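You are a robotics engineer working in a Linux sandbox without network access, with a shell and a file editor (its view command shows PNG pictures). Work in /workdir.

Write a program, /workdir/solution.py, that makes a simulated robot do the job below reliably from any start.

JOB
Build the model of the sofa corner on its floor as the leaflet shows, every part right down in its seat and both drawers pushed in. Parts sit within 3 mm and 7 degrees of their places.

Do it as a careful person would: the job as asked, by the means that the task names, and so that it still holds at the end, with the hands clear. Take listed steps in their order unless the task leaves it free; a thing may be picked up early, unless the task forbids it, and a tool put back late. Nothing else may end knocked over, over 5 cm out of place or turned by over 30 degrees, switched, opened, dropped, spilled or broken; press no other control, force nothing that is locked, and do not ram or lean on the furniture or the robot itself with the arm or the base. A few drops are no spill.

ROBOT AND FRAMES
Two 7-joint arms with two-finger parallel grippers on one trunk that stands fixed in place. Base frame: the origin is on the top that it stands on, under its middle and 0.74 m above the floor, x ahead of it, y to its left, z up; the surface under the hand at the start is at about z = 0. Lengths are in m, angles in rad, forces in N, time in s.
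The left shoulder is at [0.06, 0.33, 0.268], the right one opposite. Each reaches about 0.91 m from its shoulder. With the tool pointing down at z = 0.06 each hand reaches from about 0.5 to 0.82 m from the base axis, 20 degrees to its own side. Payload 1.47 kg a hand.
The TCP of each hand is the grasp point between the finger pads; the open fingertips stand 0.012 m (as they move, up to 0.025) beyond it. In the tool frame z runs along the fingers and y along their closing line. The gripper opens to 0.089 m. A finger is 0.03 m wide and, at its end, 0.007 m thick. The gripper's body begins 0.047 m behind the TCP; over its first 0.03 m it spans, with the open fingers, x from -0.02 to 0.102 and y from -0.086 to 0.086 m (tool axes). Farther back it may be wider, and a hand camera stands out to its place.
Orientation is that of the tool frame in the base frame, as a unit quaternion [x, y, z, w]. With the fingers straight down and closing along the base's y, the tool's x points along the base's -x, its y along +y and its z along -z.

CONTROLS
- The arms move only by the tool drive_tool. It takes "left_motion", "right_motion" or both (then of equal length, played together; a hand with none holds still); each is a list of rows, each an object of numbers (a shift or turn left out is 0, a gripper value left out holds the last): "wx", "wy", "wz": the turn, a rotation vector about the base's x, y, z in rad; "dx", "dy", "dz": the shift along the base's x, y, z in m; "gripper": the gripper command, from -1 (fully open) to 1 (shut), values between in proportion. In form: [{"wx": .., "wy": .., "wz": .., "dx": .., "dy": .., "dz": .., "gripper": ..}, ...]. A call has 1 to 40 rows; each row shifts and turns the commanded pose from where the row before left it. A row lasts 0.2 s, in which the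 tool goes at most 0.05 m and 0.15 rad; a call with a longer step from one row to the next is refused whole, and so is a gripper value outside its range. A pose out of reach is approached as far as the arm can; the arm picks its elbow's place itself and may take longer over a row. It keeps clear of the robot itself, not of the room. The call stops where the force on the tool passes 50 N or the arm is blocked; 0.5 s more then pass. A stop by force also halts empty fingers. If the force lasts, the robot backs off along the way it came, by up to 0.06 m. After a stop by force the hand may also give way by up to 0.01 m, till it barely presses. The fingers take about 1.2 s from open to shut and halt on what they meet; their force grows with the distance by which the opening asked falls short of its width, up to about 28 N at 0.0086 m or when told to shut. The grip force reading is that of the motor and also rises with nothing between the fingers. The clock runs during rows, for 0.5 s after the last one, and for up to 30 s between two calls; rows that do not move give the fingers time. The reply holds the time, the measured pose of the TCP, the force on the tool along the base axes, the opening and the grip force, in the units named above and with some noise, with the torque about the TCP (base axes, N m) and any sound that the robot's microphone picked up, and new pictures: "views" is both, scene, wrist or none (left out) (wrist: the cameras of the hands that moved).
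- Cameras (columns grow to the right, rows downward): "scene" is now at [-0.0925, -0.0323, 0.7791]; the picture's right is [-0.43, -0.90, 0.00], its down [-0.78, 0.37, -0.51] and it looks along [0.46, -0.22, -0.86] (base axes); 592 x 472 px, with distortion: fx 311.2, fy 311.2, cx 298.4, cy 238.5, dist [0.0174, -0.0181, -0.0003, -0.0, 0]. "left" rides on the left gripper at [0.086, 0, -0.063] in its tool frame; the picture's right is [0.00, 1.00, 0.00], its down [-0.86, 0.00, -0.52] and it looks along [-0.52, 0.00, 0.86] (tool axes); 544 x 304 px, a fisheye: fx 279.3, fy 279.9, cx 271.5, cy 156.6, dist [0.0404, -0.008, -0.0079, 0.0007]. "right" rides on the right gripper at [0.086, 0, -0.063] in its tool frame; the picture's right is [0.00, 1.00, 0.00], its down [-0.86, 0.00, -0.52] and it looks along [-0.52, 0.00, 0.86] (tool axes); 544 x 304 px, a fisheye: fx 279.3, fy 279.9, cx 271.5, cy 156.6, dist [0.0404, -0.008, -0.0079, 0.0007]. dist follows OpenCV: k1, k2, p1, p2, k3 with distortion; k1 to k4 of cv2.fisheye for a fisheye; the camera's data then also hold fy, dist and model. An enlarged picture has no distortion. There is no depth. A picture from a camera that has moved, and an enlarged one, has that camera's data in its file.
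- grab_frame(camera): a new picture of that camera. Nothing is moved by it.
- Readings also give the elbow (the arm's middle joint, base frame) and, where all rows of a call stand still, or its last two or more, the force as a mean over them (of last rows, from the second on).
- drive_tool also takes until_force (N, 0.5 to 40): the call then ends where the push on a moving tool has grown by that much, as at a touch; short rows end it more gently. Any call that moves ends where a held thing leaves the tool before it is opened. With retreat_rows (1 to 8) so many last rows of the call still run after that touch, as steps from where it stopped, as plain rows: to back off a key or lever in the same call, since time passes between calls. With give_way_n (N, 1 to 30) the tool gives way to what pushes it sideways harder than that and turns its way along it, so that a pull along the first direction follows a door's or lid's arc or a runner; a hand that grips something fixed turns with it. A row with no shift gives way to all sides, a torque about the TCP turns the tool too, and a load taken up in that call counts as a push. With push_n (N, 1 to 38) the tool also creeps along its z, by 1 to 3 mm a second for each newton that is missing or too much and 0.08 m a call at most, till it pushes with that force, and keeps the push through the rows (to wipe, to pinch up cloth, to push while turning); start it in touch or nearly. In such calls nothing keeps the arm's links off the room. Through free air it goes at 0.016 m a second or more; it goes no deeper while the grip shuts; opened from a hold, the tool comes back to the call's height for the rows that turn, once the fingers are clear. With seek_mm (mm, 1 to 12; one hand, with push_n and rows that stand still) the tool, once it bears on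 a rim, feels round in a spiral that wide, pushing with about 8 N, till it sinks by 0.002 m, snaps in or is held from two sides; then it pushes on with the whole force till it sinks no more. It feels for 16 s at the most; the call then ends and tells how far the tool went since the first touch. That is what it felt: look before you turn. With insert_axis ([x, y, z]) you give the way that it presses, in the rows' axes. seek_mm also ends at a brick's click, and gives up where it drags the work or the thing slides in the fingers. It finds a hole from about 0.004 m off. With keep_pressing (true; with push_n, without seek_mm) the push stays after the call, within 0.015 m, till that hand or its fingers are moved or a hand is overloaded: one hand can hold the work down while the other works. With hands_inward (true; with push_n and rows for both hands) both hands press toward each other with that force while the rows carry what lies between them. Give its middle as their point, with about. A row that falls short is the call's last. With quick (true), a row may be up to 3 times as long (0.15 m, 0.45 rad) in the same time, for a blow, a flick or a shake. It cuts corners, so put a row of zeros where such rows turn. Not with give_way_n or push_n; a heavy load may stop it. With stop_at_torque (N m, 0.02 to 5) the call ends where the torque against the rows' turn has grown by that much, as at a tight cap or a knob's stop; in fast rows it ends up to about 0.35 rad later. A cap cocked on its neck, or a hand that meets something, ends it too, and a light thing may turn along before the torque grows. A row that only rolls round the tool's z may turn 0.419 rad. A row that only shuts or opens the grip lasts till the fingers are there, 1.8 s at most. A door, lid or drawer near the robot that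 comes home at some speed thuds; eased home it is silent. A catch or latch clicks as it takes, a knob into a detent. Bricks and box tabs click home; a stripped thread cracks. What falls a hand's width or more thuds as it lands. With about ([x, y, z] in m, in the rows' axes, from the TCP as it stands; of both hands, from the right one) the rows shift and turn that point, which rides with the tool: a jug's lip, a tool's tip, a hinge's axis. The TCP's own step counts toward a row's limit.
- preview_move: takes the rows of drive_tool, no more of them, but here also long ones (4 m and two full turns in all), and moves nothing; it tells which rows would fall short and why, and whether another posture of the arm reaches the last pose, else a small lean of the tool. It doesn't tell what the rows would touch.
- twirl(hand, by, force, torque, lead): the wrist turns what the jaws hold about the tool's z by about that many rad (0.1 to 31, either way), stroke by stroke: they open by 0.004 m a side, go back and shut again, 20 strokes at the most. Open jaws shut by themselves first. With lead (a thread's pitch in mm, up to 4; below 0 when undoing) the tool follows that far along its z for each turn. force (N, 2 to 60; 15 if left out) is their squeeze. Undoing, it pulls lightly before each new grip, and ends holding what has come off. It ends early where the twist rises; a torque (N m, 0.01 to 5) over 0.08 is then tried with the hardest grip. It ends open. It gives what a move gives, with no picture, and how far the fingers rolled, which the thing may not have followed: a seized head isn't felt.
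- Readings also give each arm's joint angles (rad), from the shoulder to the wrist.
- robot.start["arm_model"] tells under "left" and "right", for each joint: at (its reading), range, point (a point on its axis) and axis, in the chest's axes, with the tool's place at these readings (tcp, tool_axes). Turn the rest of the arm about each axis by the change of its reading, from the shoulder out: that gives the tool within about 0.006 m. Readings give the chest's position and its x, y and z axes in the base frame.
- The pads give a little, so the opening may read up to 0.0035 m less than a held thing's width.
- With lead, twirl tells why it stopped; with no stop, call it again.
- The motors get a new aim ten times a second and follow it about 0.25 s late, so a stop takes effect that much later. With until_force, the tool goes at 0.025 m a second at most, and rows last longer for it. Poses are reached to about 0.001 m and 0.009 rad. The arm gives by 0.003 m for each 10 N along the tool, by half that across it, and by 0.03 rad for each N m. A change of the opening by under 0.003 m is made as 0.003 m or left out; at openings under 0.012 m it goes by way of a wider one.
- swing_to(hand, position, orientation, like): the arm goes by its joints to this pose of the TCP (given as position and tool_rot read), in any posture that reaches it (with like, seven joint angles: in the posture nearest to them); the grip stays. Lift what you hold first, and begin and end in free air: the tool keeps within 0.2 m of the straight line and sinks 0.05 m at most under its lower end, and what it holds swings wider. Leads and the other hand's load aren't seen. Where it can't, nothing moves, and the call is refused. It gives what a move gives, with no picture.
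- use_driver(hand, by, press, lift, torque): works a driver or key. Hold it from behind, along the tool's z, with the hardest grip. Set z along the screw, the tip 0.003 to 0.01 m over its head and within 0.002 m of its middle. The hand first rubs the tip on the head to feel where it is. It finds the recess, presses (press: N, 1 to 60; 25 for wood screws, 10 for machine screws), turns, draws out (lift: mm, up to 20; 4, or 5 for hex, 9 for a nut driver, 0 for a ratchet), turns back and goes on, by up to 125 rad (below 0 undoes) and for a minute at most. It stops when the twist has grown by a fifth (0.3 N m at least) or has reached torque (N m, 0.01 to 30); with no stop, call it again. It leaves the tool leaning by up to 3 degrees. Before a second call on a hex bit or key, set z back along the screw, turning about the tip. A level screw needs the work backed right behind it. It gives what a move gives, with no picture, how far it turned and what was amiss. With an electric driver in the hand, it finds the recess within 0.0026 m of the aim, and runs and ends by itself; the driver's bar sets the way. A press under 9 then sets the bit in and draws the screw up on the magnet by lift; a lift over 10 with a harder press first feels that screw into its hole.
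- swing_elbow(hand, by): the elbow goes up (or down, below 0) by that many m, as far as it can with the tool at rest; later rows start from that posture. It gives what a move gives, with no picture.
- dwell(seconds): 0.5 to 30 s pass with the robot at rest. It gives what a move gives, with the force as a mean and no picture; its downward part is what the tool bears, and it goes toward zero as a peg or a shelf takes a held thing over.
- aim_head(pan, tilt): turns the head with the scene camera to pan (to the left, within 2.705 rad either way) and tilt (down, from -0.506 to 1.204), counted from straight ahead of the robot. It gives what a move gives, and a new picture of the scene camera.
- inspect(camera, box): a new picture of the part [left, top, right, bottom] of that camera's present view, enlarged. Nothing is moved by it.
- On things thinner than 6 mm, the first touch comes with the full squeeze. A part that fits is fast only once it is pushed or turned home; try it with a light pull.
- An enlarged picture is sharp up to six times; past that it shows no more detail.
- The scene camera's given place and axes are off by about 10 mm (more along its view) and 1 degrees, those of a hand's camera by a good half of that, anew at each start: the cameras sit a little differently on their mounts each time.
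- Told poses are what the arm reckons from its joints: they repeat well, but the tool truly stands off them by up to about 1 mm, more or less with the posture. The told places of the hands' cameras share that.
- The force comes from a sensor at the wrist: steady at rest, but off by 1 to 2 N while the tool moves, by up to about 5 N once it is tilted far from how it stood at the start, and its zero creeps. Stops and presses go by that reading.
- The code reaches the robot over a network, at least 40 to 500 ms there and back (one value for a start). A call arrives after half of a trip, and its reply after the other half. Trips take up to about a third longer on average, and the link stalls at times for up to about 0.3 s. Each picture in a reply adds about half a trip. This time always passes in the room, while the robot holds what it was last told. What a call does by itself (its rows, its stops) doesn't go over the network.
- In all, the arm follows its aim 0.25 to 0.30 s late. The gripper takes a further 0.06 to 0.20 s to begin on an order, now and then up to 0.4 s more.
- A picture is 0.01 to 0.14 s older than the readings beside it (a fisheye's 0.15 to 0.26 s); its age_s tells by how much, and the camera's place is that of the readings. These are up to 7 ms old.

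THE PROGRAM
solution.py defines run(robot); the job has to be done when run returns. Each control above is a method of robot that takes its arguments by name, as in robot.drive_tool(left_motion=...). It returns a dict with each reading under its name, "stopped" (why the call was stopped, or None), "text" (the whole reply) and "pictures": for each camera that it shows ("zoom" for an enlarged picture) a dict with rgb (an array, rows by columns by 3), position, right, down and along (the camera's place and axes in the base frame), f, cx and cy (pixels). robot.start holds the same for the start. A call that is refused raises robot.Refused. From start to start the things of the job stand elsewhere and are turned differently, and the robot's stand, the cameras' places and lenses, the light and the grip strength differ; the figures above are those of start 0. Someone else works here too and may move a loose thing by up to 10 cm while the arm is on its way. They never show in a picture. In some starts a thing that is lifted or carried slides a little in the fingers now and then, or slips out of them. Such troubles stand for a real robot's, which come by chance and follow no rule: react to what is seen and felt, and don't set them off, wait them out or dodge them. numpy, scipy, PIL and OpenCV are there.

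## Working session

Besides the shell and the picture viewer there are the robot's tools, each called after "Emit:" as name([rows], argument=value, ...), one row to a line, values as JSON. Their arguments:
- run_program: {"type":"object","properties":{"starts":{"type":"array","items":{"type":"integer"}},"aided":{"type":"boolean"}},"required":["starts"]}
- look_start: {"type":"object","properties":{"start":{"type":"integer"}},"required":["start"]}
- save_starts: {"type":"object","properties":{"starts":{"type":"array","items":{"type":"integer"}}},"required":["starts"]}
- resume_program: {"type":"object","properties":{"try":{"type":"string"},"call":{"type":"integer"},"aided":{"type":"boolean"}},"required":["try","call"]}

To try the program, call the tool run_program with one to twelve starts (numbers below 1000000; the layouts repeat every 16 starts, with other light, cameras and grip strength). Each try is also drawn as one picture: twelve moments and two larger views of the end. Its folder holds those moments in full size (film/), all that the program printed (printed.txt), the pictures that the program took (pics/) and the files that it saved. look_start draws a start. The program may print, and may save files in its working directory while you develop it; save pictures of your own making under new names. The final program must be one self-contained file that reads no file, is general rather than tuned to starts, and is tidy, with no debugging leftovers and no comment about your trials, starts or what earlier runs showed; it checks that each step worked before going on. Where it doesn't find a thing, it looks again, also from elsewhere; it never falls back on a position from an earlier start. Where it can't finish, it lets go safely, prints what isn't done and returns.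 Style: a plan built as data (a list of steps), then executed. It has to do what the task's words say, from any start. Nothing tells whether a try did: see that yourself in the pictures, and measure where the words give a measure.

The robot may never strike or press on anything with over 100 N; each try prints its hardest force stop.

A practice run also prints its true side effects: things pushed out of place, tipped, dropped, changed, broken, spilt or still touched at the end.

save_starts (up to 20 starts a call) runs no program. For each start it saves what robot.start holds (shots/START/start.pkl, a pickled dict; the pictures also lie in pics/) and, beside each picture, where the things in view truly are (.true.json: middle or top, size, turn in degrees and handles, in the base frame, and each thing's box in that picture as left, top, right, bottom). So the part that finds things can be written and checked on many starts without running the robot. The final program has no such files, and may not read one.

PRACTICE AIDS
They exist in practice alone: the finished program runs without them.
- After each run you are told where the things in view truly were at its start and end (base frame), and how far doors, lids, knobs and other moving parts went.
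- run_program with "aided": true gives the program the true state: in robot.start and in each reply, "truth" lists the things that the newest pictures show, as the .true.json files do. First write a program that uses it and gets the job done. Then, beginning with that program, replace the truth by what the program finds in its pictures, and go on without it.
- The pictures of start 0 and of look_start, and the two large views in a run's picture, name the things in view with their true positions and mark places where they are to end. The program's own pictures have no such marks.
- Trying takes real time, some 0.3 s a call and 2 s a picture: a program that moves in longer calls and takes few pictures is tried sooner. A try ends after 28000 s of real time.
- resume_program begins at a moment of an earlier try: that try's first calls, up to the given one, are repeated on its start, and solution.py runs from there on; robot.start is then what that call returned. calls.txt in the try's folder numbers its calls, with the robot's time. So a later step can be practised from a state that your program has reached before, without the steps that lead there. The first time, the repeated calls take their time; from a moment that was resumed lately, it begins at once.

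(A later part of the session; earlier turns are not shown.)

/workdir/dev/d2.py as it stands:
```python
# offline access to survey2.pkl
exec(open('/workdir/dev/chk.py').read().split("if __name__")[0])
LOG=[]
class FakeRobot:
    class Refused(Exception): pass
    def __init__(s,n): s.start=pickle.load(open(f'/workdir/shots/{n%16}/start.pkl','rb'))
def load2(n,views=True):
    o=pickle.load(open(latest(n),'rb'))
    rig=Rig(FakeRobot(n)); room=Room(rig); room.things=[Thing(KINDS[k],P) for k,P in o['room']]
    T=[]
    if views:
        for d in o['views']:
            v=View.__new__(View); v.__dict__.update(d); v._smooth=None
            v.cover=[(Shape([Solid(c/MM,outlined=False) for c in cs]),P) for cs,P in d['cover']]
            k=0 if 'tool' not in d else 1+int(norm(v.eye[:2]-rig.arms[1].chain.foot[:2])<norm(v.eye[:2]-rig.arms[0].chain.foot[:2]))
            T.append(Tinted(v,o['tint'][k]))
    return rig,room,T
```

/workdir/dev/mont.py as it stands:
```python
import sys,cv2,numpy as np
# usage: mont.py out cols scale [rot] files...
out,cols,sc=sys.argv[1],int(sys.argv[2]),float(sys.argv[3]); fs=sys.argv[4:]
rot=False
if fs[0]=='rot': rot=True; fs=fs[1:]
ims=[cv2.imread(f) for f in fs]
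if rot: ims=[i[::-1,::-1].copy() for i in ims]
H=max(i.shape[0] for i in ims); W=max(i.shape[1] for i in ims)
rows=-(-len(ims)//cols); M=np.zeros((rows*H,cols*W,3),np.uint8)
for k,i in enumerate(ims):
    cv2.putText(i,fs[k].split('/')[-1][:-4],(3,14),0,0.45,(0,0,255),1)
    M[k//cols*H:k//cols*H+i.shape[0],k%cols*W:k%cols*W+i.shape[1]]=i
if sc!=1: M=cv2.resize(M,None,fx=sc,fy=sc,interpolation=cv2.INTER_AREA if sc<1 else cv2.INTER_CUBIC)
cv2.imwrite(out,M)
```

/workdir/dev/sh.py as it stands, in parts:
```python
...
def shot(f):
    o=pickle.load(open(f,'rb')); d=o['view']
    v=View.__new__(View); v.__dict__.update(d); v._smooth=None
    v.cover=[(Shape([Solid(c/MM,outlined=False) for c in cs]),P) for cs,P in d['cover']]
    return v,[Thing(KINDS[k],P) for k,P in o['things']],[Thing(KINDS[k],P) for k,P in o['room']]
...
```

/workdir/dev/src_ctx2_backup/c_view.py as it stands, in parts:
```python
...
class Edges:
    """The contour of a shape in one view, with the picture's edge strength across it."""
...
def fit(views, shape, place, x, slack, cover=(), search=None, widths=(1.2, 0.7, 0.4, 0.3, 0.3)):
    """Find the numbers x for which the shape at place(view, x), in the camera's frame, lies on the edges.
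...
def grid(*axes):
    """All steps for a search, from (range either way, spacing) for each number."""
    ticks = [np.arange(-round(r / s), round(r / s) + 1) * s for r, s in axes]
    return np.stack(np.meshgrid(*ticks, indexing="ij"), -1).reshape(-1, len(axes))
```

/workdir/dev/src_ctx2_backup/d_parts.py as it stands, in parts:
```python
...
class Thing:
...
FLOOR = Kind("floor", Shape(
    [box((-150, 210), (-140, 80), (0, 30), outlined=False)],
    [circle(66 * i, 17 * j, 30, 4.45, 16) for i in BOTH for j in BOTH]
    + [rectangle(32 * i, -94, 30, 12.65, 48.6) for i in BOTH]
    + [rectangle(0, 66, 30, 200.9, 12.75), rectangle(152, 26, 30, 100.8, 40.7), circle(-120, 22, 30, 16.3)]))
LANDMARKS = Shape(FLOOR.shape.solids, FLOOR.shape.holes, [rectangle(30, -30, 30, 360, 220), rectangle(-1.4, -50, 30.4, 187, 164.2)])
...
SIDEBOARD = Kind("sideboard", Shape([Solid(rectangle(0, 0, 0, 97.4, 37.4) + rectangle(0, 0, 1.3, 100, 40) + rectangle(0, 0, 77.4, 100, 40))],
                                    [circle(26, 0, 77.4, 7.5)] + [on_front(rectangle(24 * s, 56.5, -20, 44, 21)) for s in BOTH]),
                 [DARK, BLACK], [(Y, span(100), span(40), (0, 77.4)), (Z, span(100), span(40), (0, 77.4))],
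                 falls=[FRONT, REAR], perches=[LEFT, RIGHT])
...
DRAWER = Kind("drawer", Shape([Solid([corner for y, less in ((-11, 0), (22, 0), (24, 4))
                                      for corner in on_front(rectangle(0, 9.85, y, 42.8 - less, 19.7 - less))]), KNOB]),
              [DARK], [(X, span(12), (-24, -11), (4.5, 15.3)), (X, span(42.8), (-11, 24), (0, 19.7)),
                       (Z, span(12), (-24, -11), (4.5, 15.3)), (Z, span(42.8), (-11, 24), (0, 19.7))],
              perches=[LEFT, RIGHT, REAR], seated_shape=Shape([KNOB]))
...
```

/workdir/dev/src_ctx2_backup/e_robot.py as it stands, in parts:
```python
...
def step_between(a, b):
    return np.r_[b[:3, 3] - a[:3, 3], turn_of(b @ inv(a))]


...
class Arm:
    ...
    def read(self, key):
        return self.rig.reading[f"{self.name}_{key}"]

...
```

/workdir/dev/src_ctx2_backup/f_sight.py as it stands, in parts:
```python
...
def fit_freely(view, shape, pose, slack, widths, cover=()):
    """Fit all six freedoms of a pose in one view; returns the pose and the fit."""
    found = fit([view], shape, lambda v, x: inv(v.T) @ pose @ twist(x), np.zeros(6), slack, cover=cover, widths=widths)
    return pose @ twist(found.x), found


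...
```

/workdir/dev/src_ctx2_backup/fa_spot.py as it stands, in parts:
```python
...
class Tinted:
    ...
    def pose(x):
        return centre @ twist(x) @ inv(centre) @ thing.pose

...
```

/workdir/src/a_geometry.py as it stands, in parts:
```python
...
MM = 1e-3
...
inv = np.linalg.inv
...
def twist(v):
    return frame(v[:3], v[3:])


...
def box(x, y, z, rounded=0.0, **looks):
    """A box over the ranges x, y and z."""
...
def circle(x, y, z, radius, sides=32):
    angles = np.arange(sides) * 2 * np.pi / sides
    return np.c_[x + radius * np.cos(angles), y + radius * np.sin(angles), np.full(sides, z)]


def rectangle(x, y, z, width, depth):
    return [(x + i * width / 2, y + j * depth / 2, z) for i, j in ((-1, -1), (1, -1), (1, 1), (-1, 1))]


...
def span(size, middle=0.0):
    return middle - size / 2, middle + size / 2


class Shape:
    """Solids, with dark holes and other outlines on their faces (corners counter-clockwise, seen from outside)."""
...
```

```bash
cd /workdir; for s in 33 34 37 38 39 40; do echo "== $s"; grep -E "^(touch|goal z|poke|deep|TROUBLE|seat . drawer)" runs/041_start$s/log.txt | cut -c1-190 | head -24; done
```

```text
== 33
seat R drawer from [ 311. -637.   10.] w12 t-0/-0 m9/9 h[0, -30, 3] so47 to [ 357.33 -347.26   66.6 ] [0. 0. 1.]
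touch True 0.88 [0.3 0.2 0.3] then 0.88 [0.2 0.1 0.1] turn [-5.37 -1.33 -1.14]
touch True 0.68 [0.  0.1 0.7] then 0.78 [ 0.  -0.1  0.5] turn [2.63 0.62 0.88]
touch True 0.58 [-0.3  0.2  0.5] then 0.58 [-0.2 -0.1  0.4] turn [2.63 0.62 0.88]
goal z vs reckoned -0.09
poke 0 0.50 pre [  0.26 -38.15   0.4 ] at [ -0.24 -29.85   0.3 ] [ 0.44 -1.27 -3.67] False F [ 0.1 -0.2 -0.7] rock [-0.06  0.29 -0.31 -0.67] 0.98
TROUBLE the sideboard doesn't look as it did
== 34
seat R drawer from [ 377. -608.   10.] w12 t-0/-0 m9/9 h[0, -30, 3] so47 to [ 356.19 -347.94   66.6 ] [0. 0. 1.]
touch True 0.79 [ 0.  -0.2  0.5] then 0.79 [-0.2 -0.1  0.3] turn [1.48 3.8  0.38]
touch True 0.69 [-0.5  0.4 -0.1] then 0.69 [-0.2  0.1 -0.2] turn [1.48 3.8  0.38]
touch True 0.39 [-0.1 -0.1  0.9] then 0.39 [-0.3 -0.3  0.9] turn [ -0.53 -10.2    0.38]
goal z vs reckoned 0.19
poke 0 0.50 pre [  0.28 -37.76   0.5 ] at [  0.16 -29.57   0.2 ] [-0.52  4.98  1.  ] False F [-0.   0.1 -0.1] rock [-0.15  0.14 -0.21 -0.52] 0.82
poke 0 0 pre [ -0.03 -38.08  -0.5 ] at [ -0.15 -29.48  -0.1 ] [-0.61 -5.77  2.48] False F [-0.2 -0.3 -0.2] rock [-0.45 -0.29 -0.21  0.12] 0.87
poke 0 -0.50 pre [ -0.2  -38.69  -0.6 ] at [  0.08 -31.99  -0.6 ] [-0.61  2.26 -0.59] True F [-0.3  0.1  0.5] rock [-0.18  1.07 -0.03 -6.68] 0.72
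poke 0 1.00 pre [ -0.13 -38.22   1.1 ] at [ -0.65 -30.02   0.4 ] [-0.78 -4.47 -4.83] False F [ 0.2  0.2 -1. ] rock [-0.27  0.71 -0.02 -4.36] 0.75
TROUBLE the sideboard doesn't look as it did
TROUBLE the vase is not where it was seen
TROUBLE the vase is not where it was seen
seat R drawer from [ 378. -607.   10.] w12 t0/-0 m9/9 h[0, -30, 3] so47 to [ 356.19 -347.94   66.6 ] [0. 0. 1.]
touch True 0.57 [-0.3  0.2  0.8] then 0.57 [-0.2  0.3  0.8] turn [ 0.37 -2.09  0.18]
touch True 0.77 [-0.1 -0.1  1.2] then 0.77 [ 0.2 -0.1  1.1] turn [ 0.37 -2.09  0.18]
touch True 0.47 [-0.3  0.7  0.7] then 0.47 [-0.1  0.5  0.5] turn [ 0.37 -2.09  0.18]
goal z vs reckoned 0.15
poke 0 0.50 pre [  0.08 -37.51   0.7 ] at [ -0.15 -29.11   0.1 ] [-1.85  3.67 -2.1 ] False F [-0.1 -0.4 -0.4] rock [-0.04 -0.14 -0.26 -1.83] 0.89
poke 0 0 pre [ -0.54 -38.22   0.2 ] at [ -0.26 -29.12  -0.2 ] [-1.9   3.48 -2.83] False F [0.5 0.8 0.6] rock [ 0.1  -0.54 -0.18  0.27] 0.89
poke 0 -0.50 pre [ -0.15 -37.71  -0.8 ] at [ -0.27 -29.21  -0.3 ] [ 4.48 -0.64  6.23] False F [-0.1 -0.3  0.5] rock [-0.15 -0.18 -0.4  -0.24] 0.91
poke 0 1.00 pre [ -0.09 -38.26   0.7 ] at [  0.49 -30.06   0.6 ] [ 0.22  0.82 -0.12] False F [ 0.2  0.4 -1.1] rock [ 0.18  0.88 -0.1  -2.82] 0.79
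poke 0.80 0.30 pre [  0.73 -37.9    0.1 ] at [  1.1 -29.3  -0.1] [0.41 0.6  0.01] False F [-0.2 -0.1 -0.3] rock [ 0.45  1.03 -0.12  1.  ] 0.73
poke -0.80 0.30 pre [ -0.5  -38.12   0.9 ] at [ -0.72 -29.52   0.1 ] [-1.75 -0.09 -3.81] False F [0.3 0.2 0.3] rock [-0.13  0.18 -0.2  -4.85] 0.87
poke 0 -1.00 pre [  0.01 -37.79  -1.  ] at [  0.18 -29.38  -0.8 ] [-1.65 -2.2   0.11] False F [-0.1 -0.1 -0.3] rock [ 0.09  0.13 -0.22 -1.9 ] 0.88
== 37
seat R drawer from [ 271. -686.   10.] w12 t-0/-0 m9/9 h[0, -30, 3] so47 to [ 307.2 -397.5   66.6] [0. 0. 1.]
touch True 0.55 [-0.3  0.1  0.8] then 0.55 [-0.3  0.1  0.5] turn [-2.03  1.66  1.43]
touch True 0.25 [-0.3 -0.3  1. ] then 0.25 [-0.3 -0.3  0.7] turn [ 3.93 -6.36 -0.57]
touch True 0.65 [ 0.1 -0.2  0.4] then 0.65 [0.3 0.  0.3] turn [-2.04  1.66 -0.57]
goal z vs reckoned -0.13
poke 0 0.50 pre [ -0.39 -38.08   0.  ] at [ -0.7  -29.58  -0.1 ] [-2.55  1.81 -3.3 ] False F [ 0.3 -0.2 -0.5] rock [-0.22  0.63 -0.14 -3.82] 0.96
poke 0 0 pre [  0.24 -38.51  -0.3 ] at [ -0.27 -29.61  -0.6 ] [-2.45  3.6   4.04] False F [ 0.3  0.2 -0.2] rock [ 0.06 -0.11 -0.4  -3.15] 0.84
poke 0 -0.50 pre [  0.27 -38.19  -0.7 ] at [  0.26 -30.29  -0.6 ] [ 3.33 -2.65 -6.51] False F [-0.   0.4 -0.2] rock [-0.18  0.26 -0.33 -8.61] 0.95
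poke 0 1.00 pre [  0.09 -38.12   1.1 ] at [ -0.12 -29.62   0.5 ] [ 3.56 -1.26 -3.84] False F [ 0.2  0.1 -0.5] rock [-0.    2.13  0.01 -6.46] 0.96
poke 0.80 0.30 pre [  0.65 -38.07   0.3 ] at [  0.84 -29.97   0.4 ] [-0.43  2.45  4.45] False F [ 0.1  0.1 -0.6] rock [ 0.07  0.82 -0.08 -0.83] 0.97
TROUBLE the sideboard doesn't look as it did
== 38
seat R drawer from [ 286. -804.   10.] w12 t-0/-0 m9/9 h[0, -30, 3] so47 to [ 357.2  -347.64   66.6 ] [0. 0. 1.]
touch True 0.68 [-0.2  0.7  0.4] then 0.68 [0.1 0.4 0.2] turn [ 1.86 -0.5   1.91]
touch True 0.68 [0.  0.5 0.5] then 0.68 [0.  0.2 0.1] turn [ 1.86 -0.5   1.91]
touch True 0.78 [-0.4  0.3  0.4] then 0.78 [-0.4  0.2  0.4] turn [ 1.86 -0.5   1.91]
goal z vs reckoned -0.09
poke 0 0.50 pre [ -0.27 -38.52   0.  ] at [ -0.19 -29.52   0.3 ] [-0.44 -2.67 -0.3 ] False F [ 0.2 -0.6  0. ] rock [-0.    0.15 -0.02 -5.54] 0.81
poke 0 0 pre [  0.34 -37.94   0.1 ] at [  0.12 -29.24   0.1 ] [-0.75 -2.64 -0.84] False F [ 0.3 -0.2 -0.8] rock [-0.19  0.8  -0.16 -2.05] 0.79
poke 0 -0.50 pre [  0.06 -38.57  -0.1 ] at [  0.05 -29.77  -0.7 ] [-0.85 -2.6  -0.58] False F [-0.1  0.3 -0.1] rock [-0.34 -0.15 -0.05 -0.65] 0.84
poke 0 1.00 pre [ -0.31 -38.21   1.1 ] at [ -0.03 -29.51   1.1 ] [ 0.79 -0.94 -0.7 ] False F [-0.3 -0.6 -0.4] rock [-0.23  2.38 -0.08 -9.39] 0.77
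poke 0.80 0.30 pre [  1.32 -38.39   0.2 ] at [  1.12 -32.39   0.3 ] [-1.03 -1.37 -3.41] True F [ 0.8 -0.5 -0.6] rock [ 0.06  0.63 -0.08 -0.35] 0.79
poke -0.80 0.30 pre [ -1.33 -38.46   0.1 ] at [ -1.14 -29.76   0.1 ] [-3.35  2.45 -0.  ] False F [ 0.2 -0.1 -0.3] rock [ -0.52   0.69   0.04 -11.16] 0.91
poke 0 -1.00 pre [ -0.14 -38.24  -0.8 ] at [  0.05 -32.54  -1.1 ] [-3.26  0.27  6.21] True F [-0.4  0.6 -0.3] rock [ 0.23  0.06 -0.01  2.02] 0.82
poke 0 1.60 pre [ -0.39 -38.31   1.5 ] at [ -0.2  -29.71   1.7 ] [ 4.53  7.68 -7.7 ] False F [ 0.5  0.8 -1.2] rock [-0.54  1.42  0.02  4.77] 0.67
poke 0 0.30 pre [ -0.62 -38.73   0.2 ] at [ -0.03 -29.33   0.2 ] [-1.13  1.63  3.42] False F [-0.3 -0.2 -0.7] rock [ 0.17  0.61 -0.18 -2.67] 0.93
deep 14 at [ -0.14 -21.13  -0.1 ] [-1.13  1.63  3.42] False F [-0.1 -0.2 -0.1] rock [-0.03  0.19 -0.27 -1.44] 0.94
deep 24 at [ -0.55 -10.73  -0.1 ] [-1.13  1.63  3.42] False F [-0.4  0.2  0. ] rock [-0.15  0.29 -0.04  0.02] 0.89
deep 33 at [-0.46 -2.73  0.2 ] [-1.13  3.63  1.42] False F [ 0.5 -0.5 -1.5] rock [-0.18  1.16  0.04  0.86] 0.84
deep 38 at [-0.37  1.97 -0.4 ] [ 2.87 -4.37  1.42] False F [ 0.4 -0.6  0.1] rock [-0.17  1.55 -0.06 -0.69] 0.80
seat R drawer from [ 460. -450.   10.] w12 t-0/-0 m9/9 h[0, -30, 3] so47 to [ 357.13 -395.64   66.6 ] [0. 0. 1.]
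touch True 1.07 [-0.2  0.   1.1] then 1.07 [0.  0.1 1. ] turn [0.81 3.07 3.28]
touch True 0.47 [-0.8 -0.1  0. ] then 0.47 [-0.3 -0.3 -0.2] turn [-1.15 -8.93 -6.74]
touch True 0.97 [-0.8  0.3  0.9] then 0.97 [-0.6  0.2  0.4] turn [0.81 1.07 3.27]
goal z vs reckoned 0.08
poke 0 0.50 pre [ -0.01 -38.46   0.2 ] at [  0.37 -29.86   0.5 ] [0.76 5.06 2.03] False F [-0.4  0.6 -0.9] rock [ 0.19  0.17 -0.34  1.03] 0.94
== 39
TROUBLE the right hand can't carry the vase that way
TROUBLE the vase needs another grasp
seat R drawer from [ 520. -559.   10.] w12 t-0/-0 m9/9 h[0, -30, 3] so47 to [ 357.95 -148.02   66.6 ] [0. 0. 1.]
touch True 0.87 [-0.5  0.3  0.5] then 0.87 [-0.4  0.2  0.4] turn [-0.89  3.16  2.1 ]
touch True 0.87 [-0.3 -0.1  0.1] then 0.87 [-0.1 -0.1 -0.2] turn [-0.89  3.16  2.1 ]
touch True 0.77 [0.  0.3 0.6] then 0.77 [0.1 0.2 0.5] turn [-0.89 -2.84 -1.9 ]
goal z vs reckoned -0.91
TROUBLE the sideboard doesn't look as it did
seat R drawer from [ 519. -560.   10.] w12 t0/-0 m9/9 h[0, -34, 5] so47 to [ 357.95 -148.02   66.6 ] [0. 0. 1.]
touch True 0.76 [0.  0.  0.5] then 0.76 [ 0.  -0.1  0.4] turn [0.59 1.57 0.02]
touch True 0.76 [-0.1 -0.1  0.6] then 0.86 [ 0.1 -0.1  0.4] turn [0.59 1.57 0.02]
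touch True 0.56 [-0.4  0.   0.3] then 0.56 [-0.3  0.   0.2] turn [0.59 1.57 0.02]
goal z vs reckoned -0.18
poke 0 0.50 pre [  0.53 -37.53   0.3 ] at [  0.25 -29.43   0.5 ] [-5.78 -2.64 -2.97] False F [ 0.   0.3 -1. ] rock [ 0.74  0.67 -0.1  -6.43] 0.71
TROUBLE the sideboard doesn't look as it did
seat R drawer from [ 519. -560.   10.] w12 t-0/-0 m9/9 h[0, -30, 3] so47 to [ 357.95 -148.02   66.6 ] [0. 0. 1.]
touch True 0.56 [-0.4  0.1  0.5] then 0.56 [-0.3  0.1  0.3] turn [ 3.07 -1.19  0.54]
touch True 0.36 [-0.2  0.2  0.3] then 0.36 [-0.1  0.2  0.2] turn [ 3.07 -1.19  0.54]
touch True 0.96 [-0.2 -0.2  0.3] then 0.96 [-0.2 -0.2  0.2] turn [-4.94  2.81  0.52]
goal z vs reckoned -0.43
poke 0 0.50 pre [ -0.28 -38.15  -0.1 ] at [  0.04 -29.25   0.1 ] [ 2.95 -0.37  0.36] False F [ 0.1  0.4 -0.6] rock [-0.13  1.18 -0.02 -3.46] 0.73
TROUBLE the sideboard doesn't look as it did
TROUBLE the vase can't be taken as it was seen
TROUBLE the vase can't be taken as it was seen
== 40
TROUBLE the sideboard is not where it was seen
seat R drawer from [ 402. -748.   10.] w12 t-0/-0 m9/9 h[0, -30, 3] so47 to [ 356.73 -348.22   66.6 ] [0. 0. 1.]
touch True 0.19 [ 0.  -0.2  0.6] then 0.29 [ 0.  -0.1  0.2] turn [ 0.16 -3.2  -1.08]
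touch True 0.19 [-0.3  0.4  0.6] then 0.19 [-0.2  0.5  0.3] turn [ 0.16 -3.2  -1.08]
touch True 0.49 [0.  0.2 0.5] then 0.49 [0.2 0.1 0.7] turn [ 2.14  8.8  -1.08]
goal z vs reckoned -0.52
poke 0 0.50 pre [ -0.5  -38.36   0.6 ] at [ -0.11 -30.26   0.3 ] [-2.36 -0.59  0.04] False F [ 1.1 -0.4 -0.2] rock [  0.38   1.21   0.07 -10.59] 0.98
TROUBLE the sideboard doesn't look as it did
```

```bash
cd /workdir && grep -n -A40 "^poke" runs/041_start33/log.txt | cut -c1-200 | head -60; ls runs/041_start33/s*.jpg | sed 's/.*\///' | sed -n 8,30p | tr '\n' ' '
```

```text
58:poke 0 0.50 pre [  0.26 -38.15   0.4 ] at [ -0.24 -29.85   0.3 ] [ 0.44 -1.27 -3.67] False F [ 0.1 -0.2 -0.7] rock [-0.06  0.29 -0.31 -0.67] 0.98
59-held drawer [-0.04 -0.01  0.04 -0.17  0.47  0.97] 0.77 [0.09 0.96] 0.76 [ 0.56 17.41] 0.77
60-floor [ 0.29 -0.15  0.12 -0.05 -0.05  0.05] [0.27 0.26 0.34] 0.82 0.12
61-carrier [-0.56  0.29  0.   -0.04 -0.07 -0.85] [0.28 0.31 0.39] 0.27 0.30
62-TROUBLE the sideboard doesn't look as it did
63-== left drawer t 298.50 363
64-held drawer [ 0.03 -0.02  0.01  0.01  0.33  1.26] 0.98
65-set down [ 0.05  0.25 -0.37 -6.2   3.95  0.94]
66-review sideboard 0.16/0.21 0.22/0.12 0.25/0.63 0.21/0.79 0.33/0.49 0.23/0.77 [0.19 0.04 0.91]
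67-review vase 0.00/0.00 0.00/0.00 0.09/0.29 0.34/0.77 0.30/0.89 0.36/0.78 [-1.2  -0.16  0.27]
68-== sideboard t 376.20 389
69-faint vase [ 366. -397.  109.] [ 0.    0.01 -0.08]
70-at seat sideboard [ 0.56 -0.06 -0.5  -6.85 -5.94 12.01] 0.22 0.85
71-caught [   3.4    -2.09    5.53    3.46 -273.05   30.55] 0.48
72-found vase [ 297.54 -442.45    9.5 ] [-0.  1.  0.] 100.18 ([0.67], 0.77)
73-== sideboard t 594.20 780
74-== sideboard t 829.30 1041
75-floor pose [ 340.33 -219.26    0.  ] -90.00
s008_after_vase.jpg s009_look_drawer.jpg s010_grip_drawer.jpg s011_seat_drawer.jpg s012_seat_drawer.jpg s013_rock_sideboard.jpg s014_seat_drawer.jpg s015_review_sideboard.jpg s016_review_sideboard.jpg s017_review_sideboard.jpg s018_review_sideboard.jpg s019_review_sideboard.jpg s020_review_sideboard.jpg s021_againsideboard_vase.jpg s022_againsideboard_vase.jpg s023_againsideboard_vase.jpg s024_againvase_vase.jpg s025_againvase_vase.jpg s026_againvase_vase.jpg 
```

```bash
cd /workdir && rm -f pics/m.png && R=runs/041_start33 && python dev/mont.py pics/m.png 3 0.7 $R/s012_seat_drawer.jpg $R/s013_rock_sideboard.jpg $R/s014_seat_drawer.jpg $R/s015_review_sideboard.jpg $R/s018_review_sideboard.jpg $R/s021_againsideboard_vase.jpg; for s in 34 37 39 40; do echo == $s; grep -B4 -m1 "TROUBLE the sideboard doesn" runs/041_start$s/log.txt | cut -c1-200; done
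```

```text
== 34
poke 0 1.00 pre [ -0.13 -38.22   1.1 ] at [ -0.65 -30.02   0.4 ] [-0.78 -4.47 -4.83] False F [ 0.2  0.2 -1. ] rock [-0.27  0.71 -0.02 -4.36] 0.75
held drawer [-0.   -0.    0.01 -0.01  0.7   0.09] 0.79 [0.03 0.91] 0.79 [ 0.6  20.79] 0.80
floor [-0.04  0.49  0.19 -0.13 -0.28 -0.4 ] [0.27 0.25 0.31] 0.89 0.15
carrier [-0.65 -0.05  0.02  0.   -0.06 -0.18] [0.38 0.36 0.36] 0.15 0.38
TROUBLE the sideboard doesn't look as it did
== 37
poke 0.80 0.30 pre [  0.65 -38.07   0.3 ] at [  0.84 -29.97   0.4 ] [-0.43  2.45  4.45] False F [ 0.1  0.1 -0.6] rock [ 0.07  0.82 -0.08 -0.83] 0.97
held drawer [ 0.06 -0.02 -0.    0.05  1.14 -0.48] 0.77 [-0.02  1.11] 0.77 [ 0.29 12.85] 0.77
floor [ 0.1  -0.41 -0.18  0.14  0.36  0.11] [0.27 0.26 0.34] 0.87 0.10
carrier [ 0.1  -0.06 -0.    0.01 -0.01 -1.18] [0.33 0.3  0.4 ] 0.23 0.28
TROUBLE the sideboard doesn't look as it did
== 39
goal z vs reckoned -0.91
held drawer [-0.08  0.02  0.06 -0.09 -0.34  1.95] 0.97
floor [ 0.58 -0.47 -0.42  0.48  0.39 -0.11] [0.23 0.23 0.3 ] 0.92 0.18
carrier [ 0.96 -0.49  0.    0.06  0.1  -0.05] [0.2  0.27 0.33] 0.48 0.48
TROUBLE the sideboard doesn't look as it did
== 40
poke 0 0.50 pre [ -0.5  -38.36   0.6 ] at [ -0.11 -30.26   0.3 ] [-2.36 -0.59  0.04] False F [ 1.1 -0.4 -0.2] rock [  0.38   1.21   0.07 -10.59] 0.98
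held drawer [-0.02 -0.01  0.04  0.12  0.02 -0.29] 0.77 [0.11 0.58] 0.76 [ 0.86 26.72] 0.76
floor [-0.29 -0.19 -0.5   0.34  0.62  0.07] [0.29 0.26 0.34] 0.87 0.11
carrier [ 0.14 -0.18  0.    0.03  0.02  0.56] [0.32 0.41 0.39] 0.13 0.35
TROUBLE the sideboard doesn't look as it did
```

View /workdir/pics/m.png

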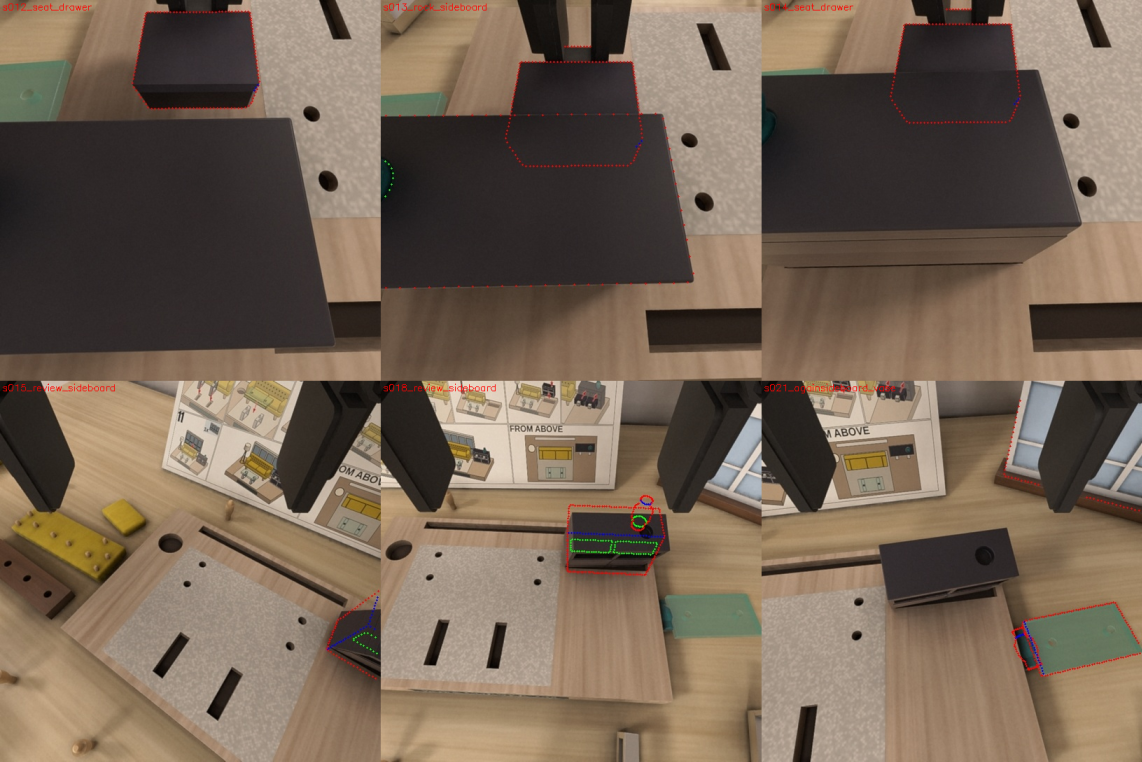

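```bash
cd /workdir && sed -n '/^def finger_ranges/,/^class Chain/p' src/b_space.py; grep -n "def fingertip" -A4 src/*.py; grep -n "def clearance" -A28 src/b_space.py; rm -f pics/m.png; R=runs/041_start39; ls $R/s*seat_drawer.jpg | head -3; python dev/mont.py pics/m.png 3 0.75 $(ls $R/s*seat_drawer.jpg | head -3)
```

```text
def finger_ranges(gap):
    inner, tip = gap / 2 / MM, fingertip(gap) / MM
    return [((-x, x), sorted((side * y0, side * y1)), z) for side in (-1, 1) for x, y0, y1, z in (
        (16, inner, inner + 7, (tip - 38, tip)),
        (8, inner + 7, inner + 14, (tip - 38, tip - 10)),
        (16, inner, inner + 28, (-55, tip - 36)))]


def hand_blocks(gap):
    """Fingers, knuckles, body and camera in the tool frame."""
    return np.array([block(*ranges) for ranges in finger_ranges(gap)] + [
        block((-9, 9), span(0.78 * gap / MM + 105), (-105, fingertip(gap) / MM - 55), 8),
        block((-21, 30), (-50.5, 50.5), (-105, -46.5), 6),
        block((-40, 40), (-55, 55), (-160, -75), 25),
        block((-62, -30), (-25, 25), (-115, -72), 5),
        capsule((0.03, 0, -0.13), (0.08, 0, -0.075), 0.01),
        block((66, 106), (-21, 21), (-84, -43), 4)])


class Chain:
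src/b_space.py:74:def fingertip(gap):
src/b_space.py-75-    """How far the fingertips stand beyond the TCP."""
src/b_space.py-76-    return np.sqrt(0.0575 ** 2 - (gap / 2 - 0.008) ** 2) - 0.0326
src/b_space.py-77-
src/b_space.py-78-
42:def clearance(blocks, others, far=0.03):
43-    """For each set of blocks the least gap to the others, up to far; below 0 where they meet."""
44-    flat = blocks.reshape(-1, 5, 3)
45-    gaps = np.full(len(flat), far)
46-    extent = np.abs(flat[:, 1:4]).sum(1) + flat[:, 4, :1] + far
47-    low, high = (flat[:, 0] - extent).T.copy(), (flat[:, 0] + extent).T.copy()
48-    for other in others:
49-        size = np.abs(other[1:4]).sum(0) + other[4, 0]
50-        near = np.flatnonzero((low < (other[0] + size)[:, None]).all(0) & (high > (other[0] - size)[:, None]).all(0))
51-        if not len(near):
52-            continue
53-        a = flat[near]
54-        here = a[:, 0]
55-        for _ in range(4):
56-            there = nearest(other, here)
57-            here = nearest(a, there)
58-        sides = np.concatenate([a[:, 1:4], np.broadcast_to(other[1:4], (len(a), 3, 3))], 1)
59-        axes = unit(np.concatenate([sides, (here - there)[:, None]], 1).round(7))
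60-        apart = np.abs(dot(axes, (a[:, 0] - other[0])[:, None])) - np.abs(axes @ sides.transpose(0, 2, 1)).sum(2)
61-        apart = np.where(dot(axes, axes) > 0.5, apart, -far).max(1)
62-        gaps[near] = np.minimum(gaps[near], apart - a[:, 4, 0] - other[4, 0])
63-    return gaps.reshape(blocks.shape[:-2]).min(-1)
64-
65-
66-# ---------------------------------------------------------------------------
67-# The hand and the arm
68-# ---------------------------------------------------------------------------
69-
70-OPEN = 0.0888
runs/041_start39/s014_seat_drawer.jpg
runs/041_start39/s015_seat_drawer.jpg
runs/041_start39/s024_seat_drawer.jpg
```

View /workdir/pics/m.png

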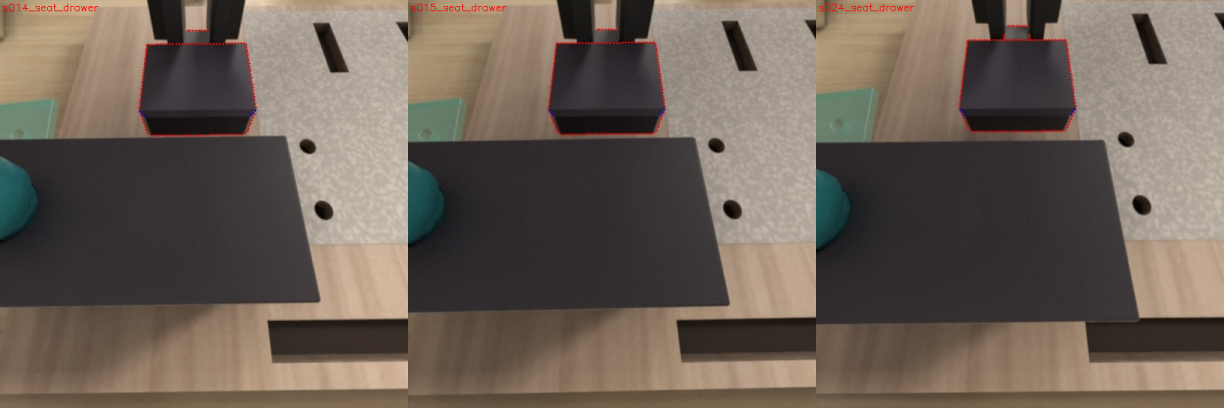

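```bash
cd /workdir && cat dev/sh.py; cat > dev/y1.py <<'E'
import sys,glob
sys.argv=sys.argv[:1]+sys.argv[1:]
exec(open('/workdir/dev/sh.py').read())
def one(f,draw=None):
    view,things,room=shot(f)
    R=[Thing(t.kind,t.pose) if isinstance(t,Thing) else t for t in room]
    floor=[t for t in R if t.kind is FLOOR][0]; sb=[t for t in R if t.kind is SIDEBOARD][0]; thing=things[0]
    others=[(t.kind.shape,t.pose) for t in R if t.kind not in(FLOOR,) ]
    seen,r0=fit_freely(view,LANDMARKS,floor.pose,np.array([1.5,1.5,0.7,2,2,4])*MM,(1.2,0.7,0.4,0.3),others)
    err=seen@inv(floor.pose)
    cover=[(t.kind.shape,err@t.pose) for t in R if t.kind not in (FLOOR,SIDEBOARD,DRAWER)]+[(thing.kind.shape,thing.pose)]
    out=[]
    for sz,w in ((0.4,(1.2,0.7,0.4,0.3)),(1.0,(1.2,0.7,0.5,0.5))):
        p,r=fit_freely(view,SIDEBOARD.shape,err@sb.pose,np.array([1.5,1.5,sz,2,2,10])*MM,w,cover)
        out+=[step_between(sb.pose,p)[[0,1,2,5]]*1e3,round(r.match,2)]
        if draw and sz==0.4:
            im=view.rgb[...,::-1].copy(); e=Edges(view,SIDEBOARD.shape,inv(view.T)@p,0.001,cover)
            for q,k in zip(e.pixels,e.kind): cv2.circle(im,tuple(map(int,np.round(q))),1,[(0,0,255),(255,0,0),(0,255,0)][k],-1)
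            cv2.imwrite(draw,im[::-1,::-1])
    print(f[5:31],r0.x[:3]*1e3,*out)
if __name__=='__main__':
    for s in (33,34,37,38,39,40):
        for f in sorted(glob.glob(f'runs/041_start{s}/s*seat_drawer.pkl'))[:2]: one(f,'pics/a%d.png'%s)
E
python dev/y1.py; rm -f pics/m.png; python dev/mont.py pics/m.png 2 1.1 pics/a39.png pics/a38.png
```

```text
# load debug shots
exec(open('/workdir/dev/d2.py').read())
def shot(f):
    o=pickle.load(open(f,'rb')); d=o['view']
    v=View.__new__(View); v.__dict__.update(d); v._smooth=None
    v.cover=[(Shape([Solid(c/MM,outlined=False) for c in cs]),P) for cs,P in d['cover']]
    return v,[Thing(KINDS[k],P) for k,P in o['things']],[Thing(KINDS[k],P) for k,P in o['room']]
def shots(run,pat): return sorted(glob.glob(f'/workdir/runs/{run}/s*{pat}*.pkl'))
041_start33/s011_seat_draw [ 0.46 -0.04 -0.05] [ 0.68 -0.92 -0.1   0.92] 0.99 [ 0.63 -0.87 -0.24  0.92] 0.99
041_start33/s012_seat_draw [ 0.35 -0.1   0.1 ] [ 0.68 -0.74  0.09  1.56] 0.99 [ 0.64 -0.69 -0.05  1.59] 0.99
041_start34/s011_seat_draw [0.23 0.38 0.19] [-0.02 -0.99  0.18 -1.1 ] 0.63 [-0.08 -0.93  0.04 -0.97] 0.67
041_start34/s012_seat_draw [0.39 0.44 0.26] [ 1.36 -1.14  0.22 -1.33] 0.98 [ 1.21 -1.   -0.15 -1.33] 0.99
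041_start37/s011_seat_draw [ 0.19 -0.58 -0.08] [-0.09 -0.34 -0.14  1.73] 0.99 [-0.12 -0.31 -0.22  1.73] 0.99
041_start37/s012_seat_draw [ 0.28 -0.49 -0.28] [-0.03 -0.47 -0.37  1.1 ] 0.99 [-0.06 -0.44 -0.45  1.06] 0.99
041_start38/s011_seat_draw [ 0.   -0.22 -0.  ] [ 0.66  0.06 -0.1   1.26] 0.77 [ 0.38 -0.39 -0.81  0.76] 0.98
041_start38/s012_seat_draw [-0.12 -0.39  0.09] [ 0.51  0.16 -0.04  1.78] 0.64 [ 0.22 -0.25 -0.75  1.8 ] 0.83
041_start39/s014_seat_draw [ 0.37 -0.61 -0.5 ] [ 0.12 -0.3  -0.89  5.66] 0.72 [-0.04 -1.02 -1.44  1.18] 0.95
041_start39/s015_seat_draw [ 0.58 -0.47 -0.42] [-0.99 -1.55 -0.46 -0.16] 0.48 [-1.15 -1.43 -0.8   0.04] 0.47
041_start40/s015_seat_draw [-0.17 -0.4  -0.42] [-0.17  0.08 -0.52 -0.17] 0.69 [-0.18  0.06 -0.55 -0.24] 0.72
041_start40/s016_seat_draw [-0.14 -0.12 -0.56] [ 0.14 -0.09 -0.68 -0.62] 0.7 [ 0.27  0.44 -0.29 -0.84] 0.75
```

View /workdir/pics/m.png

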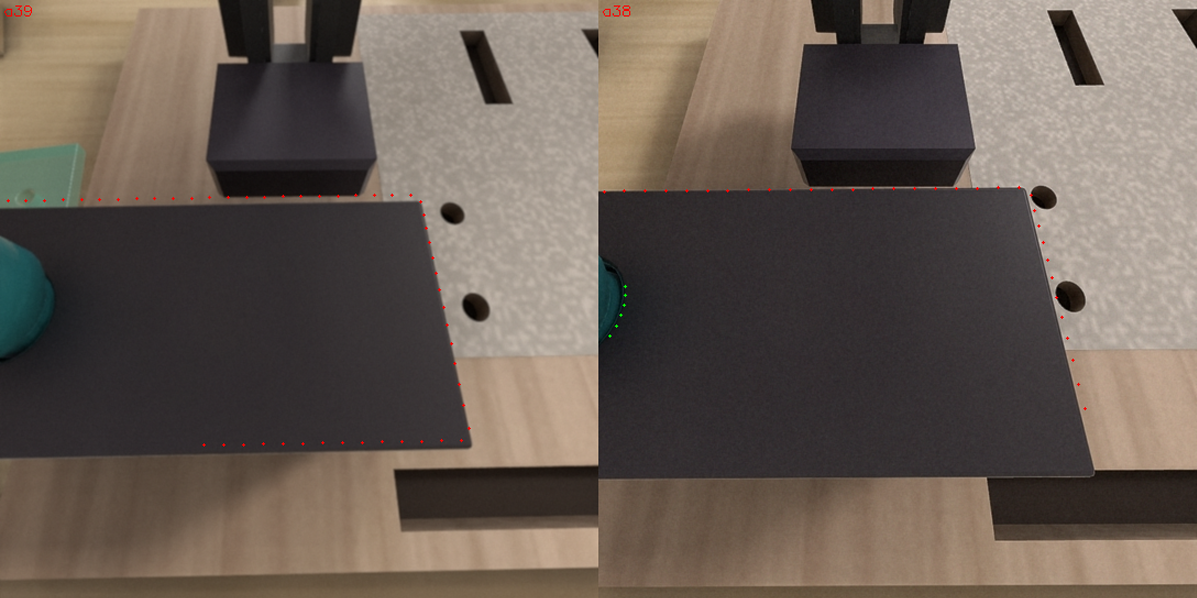

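```bash
cd /workdir && sed -n '/^class Shape/,$p' src/a_geometry.py; cat > dev/y2.py <<'E'
exec(open('/workdir/dev/sh.py').read())
SIDEBOARD_TOP = Shape([box(span(100), span(40), (76.4, 77.4), outlined=False)], [], [rectangle(0, 0, 77.4, 100, 40)])
def one(f,draw=None):
    view,things,R=shot(f)
    floor=[t for t in R if t.kind is FLOOR][0]; sb=[t for t in R if t.kind is SIDEBOARD][0]; thing=things[-1]
    cover=[(t.kind.shape,t.pose) for t in R if t.kind not in (FLOOR,SIDEBOARD,DRAWER)]+[(thing.kind.shape,thing.pose)]*0
    out=[]
    for sz in (0.3,1.0):
        steps=grid((2.5*MM,0.5*MM),(7*MM,0.5*MM),*[(0,1)]*3,(0.01,0.01))
        r=fit([view],SIDEBOARD_TOP,lambda v,x:inv(v.T)@sb.pose@twist(x),np.zeros(6),np.array([1.5,4,sz,2,2,10])*MM,cover,(steps,9*MM,0.4*MM),(0.7,0.4,0.3))
        p=sb.pose@twist(r.x)
        out+=[r.x[[0,1,2,5]]*1e3,round(r.match,2),round(r.seen,2)]
        if draw and sz==1.0:
            im=view.rgb[...,::-1].copy(); e=Edges(view,SIDEBOARD_TOP,inv(view.T)@p,0.001,cover)
            for q,k in zip(e.pixels,e.kind): cv2.circle(im,tuple(map(int,np.round(q))),1,[(0,0,255),(255,0,0),(0,255,0)][k],-1)
            cv2.imwrite(draw,im[::-1,::-1])
    print(f[14:30],*out)
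if __name__=='__main__':
    for s in (34,38,39,40):
        fs=sorted(glob.glob(f'runs/041_start{s}/s*seat_drawer.pkl')+glob.glob(f'runs/041_start{s}/s*rock*.pkl'))
        for f in fs[:7]+fs[7:][-3:]: one(f,'pics/a%d.png'%s)
E
python dev/y2.py; rm -f pics/m.png; python dev/mont.py pics/m.png 2 1.0 pics/a34.png pics/a38.png
```

```text
class Shape:
    """Solids, with dark holes and other outlines on their faces (corners counter-clockwise, seen from outside)."""

    def __init__(self, solids, holes=(), marks=()):
        self.solids, self.holes = solids, holes
        edges = [s.edges for s in solids]
        kinds = [np.where(s.sharp, CREASE, OUTLINE) for s in solids]
        for outline, kind in [(hole, HOLE) for hole in holes] + [(mark, CREASE) for mark in marks]:
            ring = np.asarray(outline, float) * MM
            normal = np.tile(unit(np.cross(ring[1] - ring[0], ring[2] - ring[1])), (len(ring), 1))
            edges.append(np.stack([ring, np.roll(ring, -1, 0), normal, normal], 1))
            kinds.append(np.full(len(ring), kind))
        self.edges, self.kinds = np.concatenate(edges), np.concatenate(kinds)
        self.corners = np.vstack([s.corners for s in solids])
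        self.low, self.high = self.corners.min(0), self.corners.max(0)
        self.middle = (self.low + self.high) / 2
        self.radius = norm(self.corners - self.middle, axis=1).max()

    def blocks(self, eye, ends):
        hit = np.zeros(len(ends), bool)
        along = unit(ends - eye)
        near = norm(np.cross(self.middle - eye, along), axis=1) < self.radius
        if near.any():
            for solid in self.solids:
                hit[near] |= solid.blocks(eye, ends[near])
        return hit

    def contour(self, eye, step):
        """Points on the edges that the eye sees, with outward direction, share of length and kind."""
        a, b, one, two = self.edges.transpose(1, 0, 2)
        sight = unit(eye - a)
        faces = np.array([dot(sight, one), dot(sight, two)])
        rim = (faces[0] > 0) != (faces[1] > 0)
        seen = rim | ((faces.min(0) > 0.12) & (self.kinds != OUTLINE))
        across = np.cross(b - a, sight)[seen]
        kind = np.where(rim, OUTLINE, self.kinds)[seen]
        outward = unit(across) * np.where((kind == HOLE) | (dot(across, (one + two)[seen]) > 0), 1, -1)[:, None]
        length = norm(across, axis=1) / step
        count = np.maximum(1, np.round(length)).astype(int)
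        index = np.repeat(np.arange(len(count)), count)
        part = (np.arange(len(index)) - np.repeat(np.cumsum(count) - count, count) + 0.5) / count[index]
        points = a[seen][index] + part[:, None] * (b - a)[seen][index]
        outward, kind, share = outward[index], kind[index], (length / count)[index]
        ray = unit(points - eye)
        probe = points + np.where(kind[:, None] == OUTLINE, 0.3 * MM * outward + 4 * MM * ray, -0.6 * MM * ray)
        keep = share > 0.04
        keep[keep] = ~self.blocks(eye, probe[keep])
        return points[keep], outward[keep], share[keep], kind[keep]
34/s011_seat_dra [ 0.91  1.25 -0.02 -0.93] 0.99 0.44 [ 0.85  1.19 -0.17 -0.94] 0.99 0.44
34/s012_seat_dra [ 1.04  1.3  -0.02 -1.32] 0.99 0.44 [ 0.97  1.24 -0.19 -1.33] 0.99 0.44
34/s013_rock_sid [ 0.88  1.29 -0.27  0.17] 0.97 0.7 [ 0.83  1.24 -0.41 -0.57] 0.97 0.7
34/s014_seat_dra [ 0.87  0.73 -0.02 10.42] 0.99 0.47 [ 0.82  0.66 -0.16 10.4 ] 0.99 0.47
34/s015_rock_sid [ 0.44  0.45 -0.23  8.63] 0.97 0.7 [ 0.41  0.41 -0.33  8.3 ] 0.97 0.7
34/s016_seat_dra [ 0.93  0.63 -0.02 10.18] 0.99 0.47 [ 0.88  0.56 -0.16 10.19] 0.99 0.47
34/s017_rock_sid [ 0.59  1.39 -0.47 -0.48] 0.97 0.68 [ 0.51  1.32 -0.69 -1.36] 0.96 0.68
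34/s116_rock_sid [0.56 1.6  0.19 6.38] 0.81 0.63 [0.3  2.05 0.79 0.44] 0.96 0.62
34/s117_rock_sid [ 0.89  3.97  0.1  13.04] 0.75 0.65 [0.44 4.42 1.21 8.6 ] 0.92 0.63
34/s118_rock_sid [ 0.87  3.71  0.   10.11] 0.63 0.65 [0.12 4.55 1.84 8.76] 0.91 0.65
38/s011_seat_dra [ 0.75  0.7  -0.02  0.69] 0.99 0.44 [ 0.69  0.65 -0.16  0.65] 0.99 0.45
38/s012_seat_dra [ 0.6   0.55 -0.01  1.09] 0.99 0.44 [ 0.55  0.5  -0.12  1.09] 0.99 0.44
38/s013_rock_sid [-0.08  0.83  0.05 -6.29] 0.96 0.7 [-0.07  0.84  0.08 -6.16] 0.96 0.7
38/s014_seat_dra [-0.04 -0.75  0.    2.36] 0.99 0.48 [-0.03 -0.74  0.03  2.36] 0.99 0.48
38/s015_rock_sid [-0.23  0.1  -0.18 -3.52] 0.95 0.7 [-0.29  0.06 -0.33 -4.33] 0.95 0.7
38/s016_seat_dra [-0.13 -0.43  0.    1.9 ] 0.99 0.47 [-0.12 -0.42  0.04  1.9 ] 0.99 0.47
38/s017_rock_sid [-0.43 -0.38  0.07 -0.93] 0.79 0.7 [-0.69 -0.78 -0.49 -0.19] 0.95 0.7
38/s054_seat_dra [-0.9  -0.18 -0.01  1.03] 0.97 0.37 [-0.87 -0.23 -0.13  1.04] 0.97 0.37
38/s055_rock_sid [-0.65  2.2   0.33  3.77] 0.99 0.6 [-0.78  2.28  0.71  2.17] 0.99 0.6
38/s056_seat_dra [ 1.15  1.53  0.01 -1.65] 0.4 0.37 [ 1.13  1.59  0.15 -1.95] 0.4 0.37
39/s014_seat_dra [ 1.59  0.56 -0.03  1.86] 0.99 0.49 [ 1.09 -0.04 -1.35  2.22] 0.99 0.59
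39/s015_seat_dra [ 1.73  0.7  -0.03  2.74] 0.99 0.48 [ 1.63  0.59 -0.29  2.66] 0.99 0.49
39/s024_seat_dra [ 1.49  0.6  -0.02  2.89] 0.99 0.46 [ 1.41  0.52 -0.24  2.91] 0.99 0.46
39/s025_seat_dra [ 1.44  0.81 -0.02  2.65] 0.99 0.47 [ 1.37  0.74 -0.24  2.67] 0.99 0.47
39/s026_rock_sid [ 1.08  1.41 -0.17 -2.77] 0.96 0.7 [ 1.02  1.37 -0.36 -3.62] 0.97 0.71
39/s027_seat_dra [-1.18  2.89  0.01  0.06] 0.29 0.48 [-1.19  3.1   0.14  3.08] 0.27 0.48
39/s052_seat_dra [ 1.37 -0.52 -0.02  1.96] 0.98 0.48 [ 1.31 -0.6  -0.2   1.99] 0.96 0.48
39/s053_seat_dra [ 1.25 -0.17 -0.02  0.74] 0.99 0.49 [ 1.19 -0.24 -0.18  0.75] 0.99 0.49
39/s054_rock_sid [ 1.02  0.8  -0.28  0.14] 0.95 0.71 [ 0.95  0.73 -0.49 -0.61] 0.95 0.71
39/s055_seat_dra [-2.28  2.64  0.03 -0.43] 0.28 0.48 [-2.16  2.7   0.35 -1.24] 0.27 0.48
40/s015_seat_dra [ 1.21 -0.01 -0.02 -0.23] 0.99 0.42 [ 1.14 -0.07 -0.2  -0.19] 0.99 0.42
40/s016_seat_dra [ 1.35  0.34 -0.02 -0.6 ] 0.99 0.42 [ 1.27  0.26 -0.23 -0.59] 0.99 0.42
40/s017_rock_sid [  0.61   1.36  -0.4  -10.54] 0.97 0.68 [  0.53   1.3   -0.61 -11.76] 0.97 0.67
40/s018_seat_dra [-1.68 -2.43  0.04  3.06] 0.34 0.46 [-1.58 -2.33  0.39  2.45] 0.36 0.46
```

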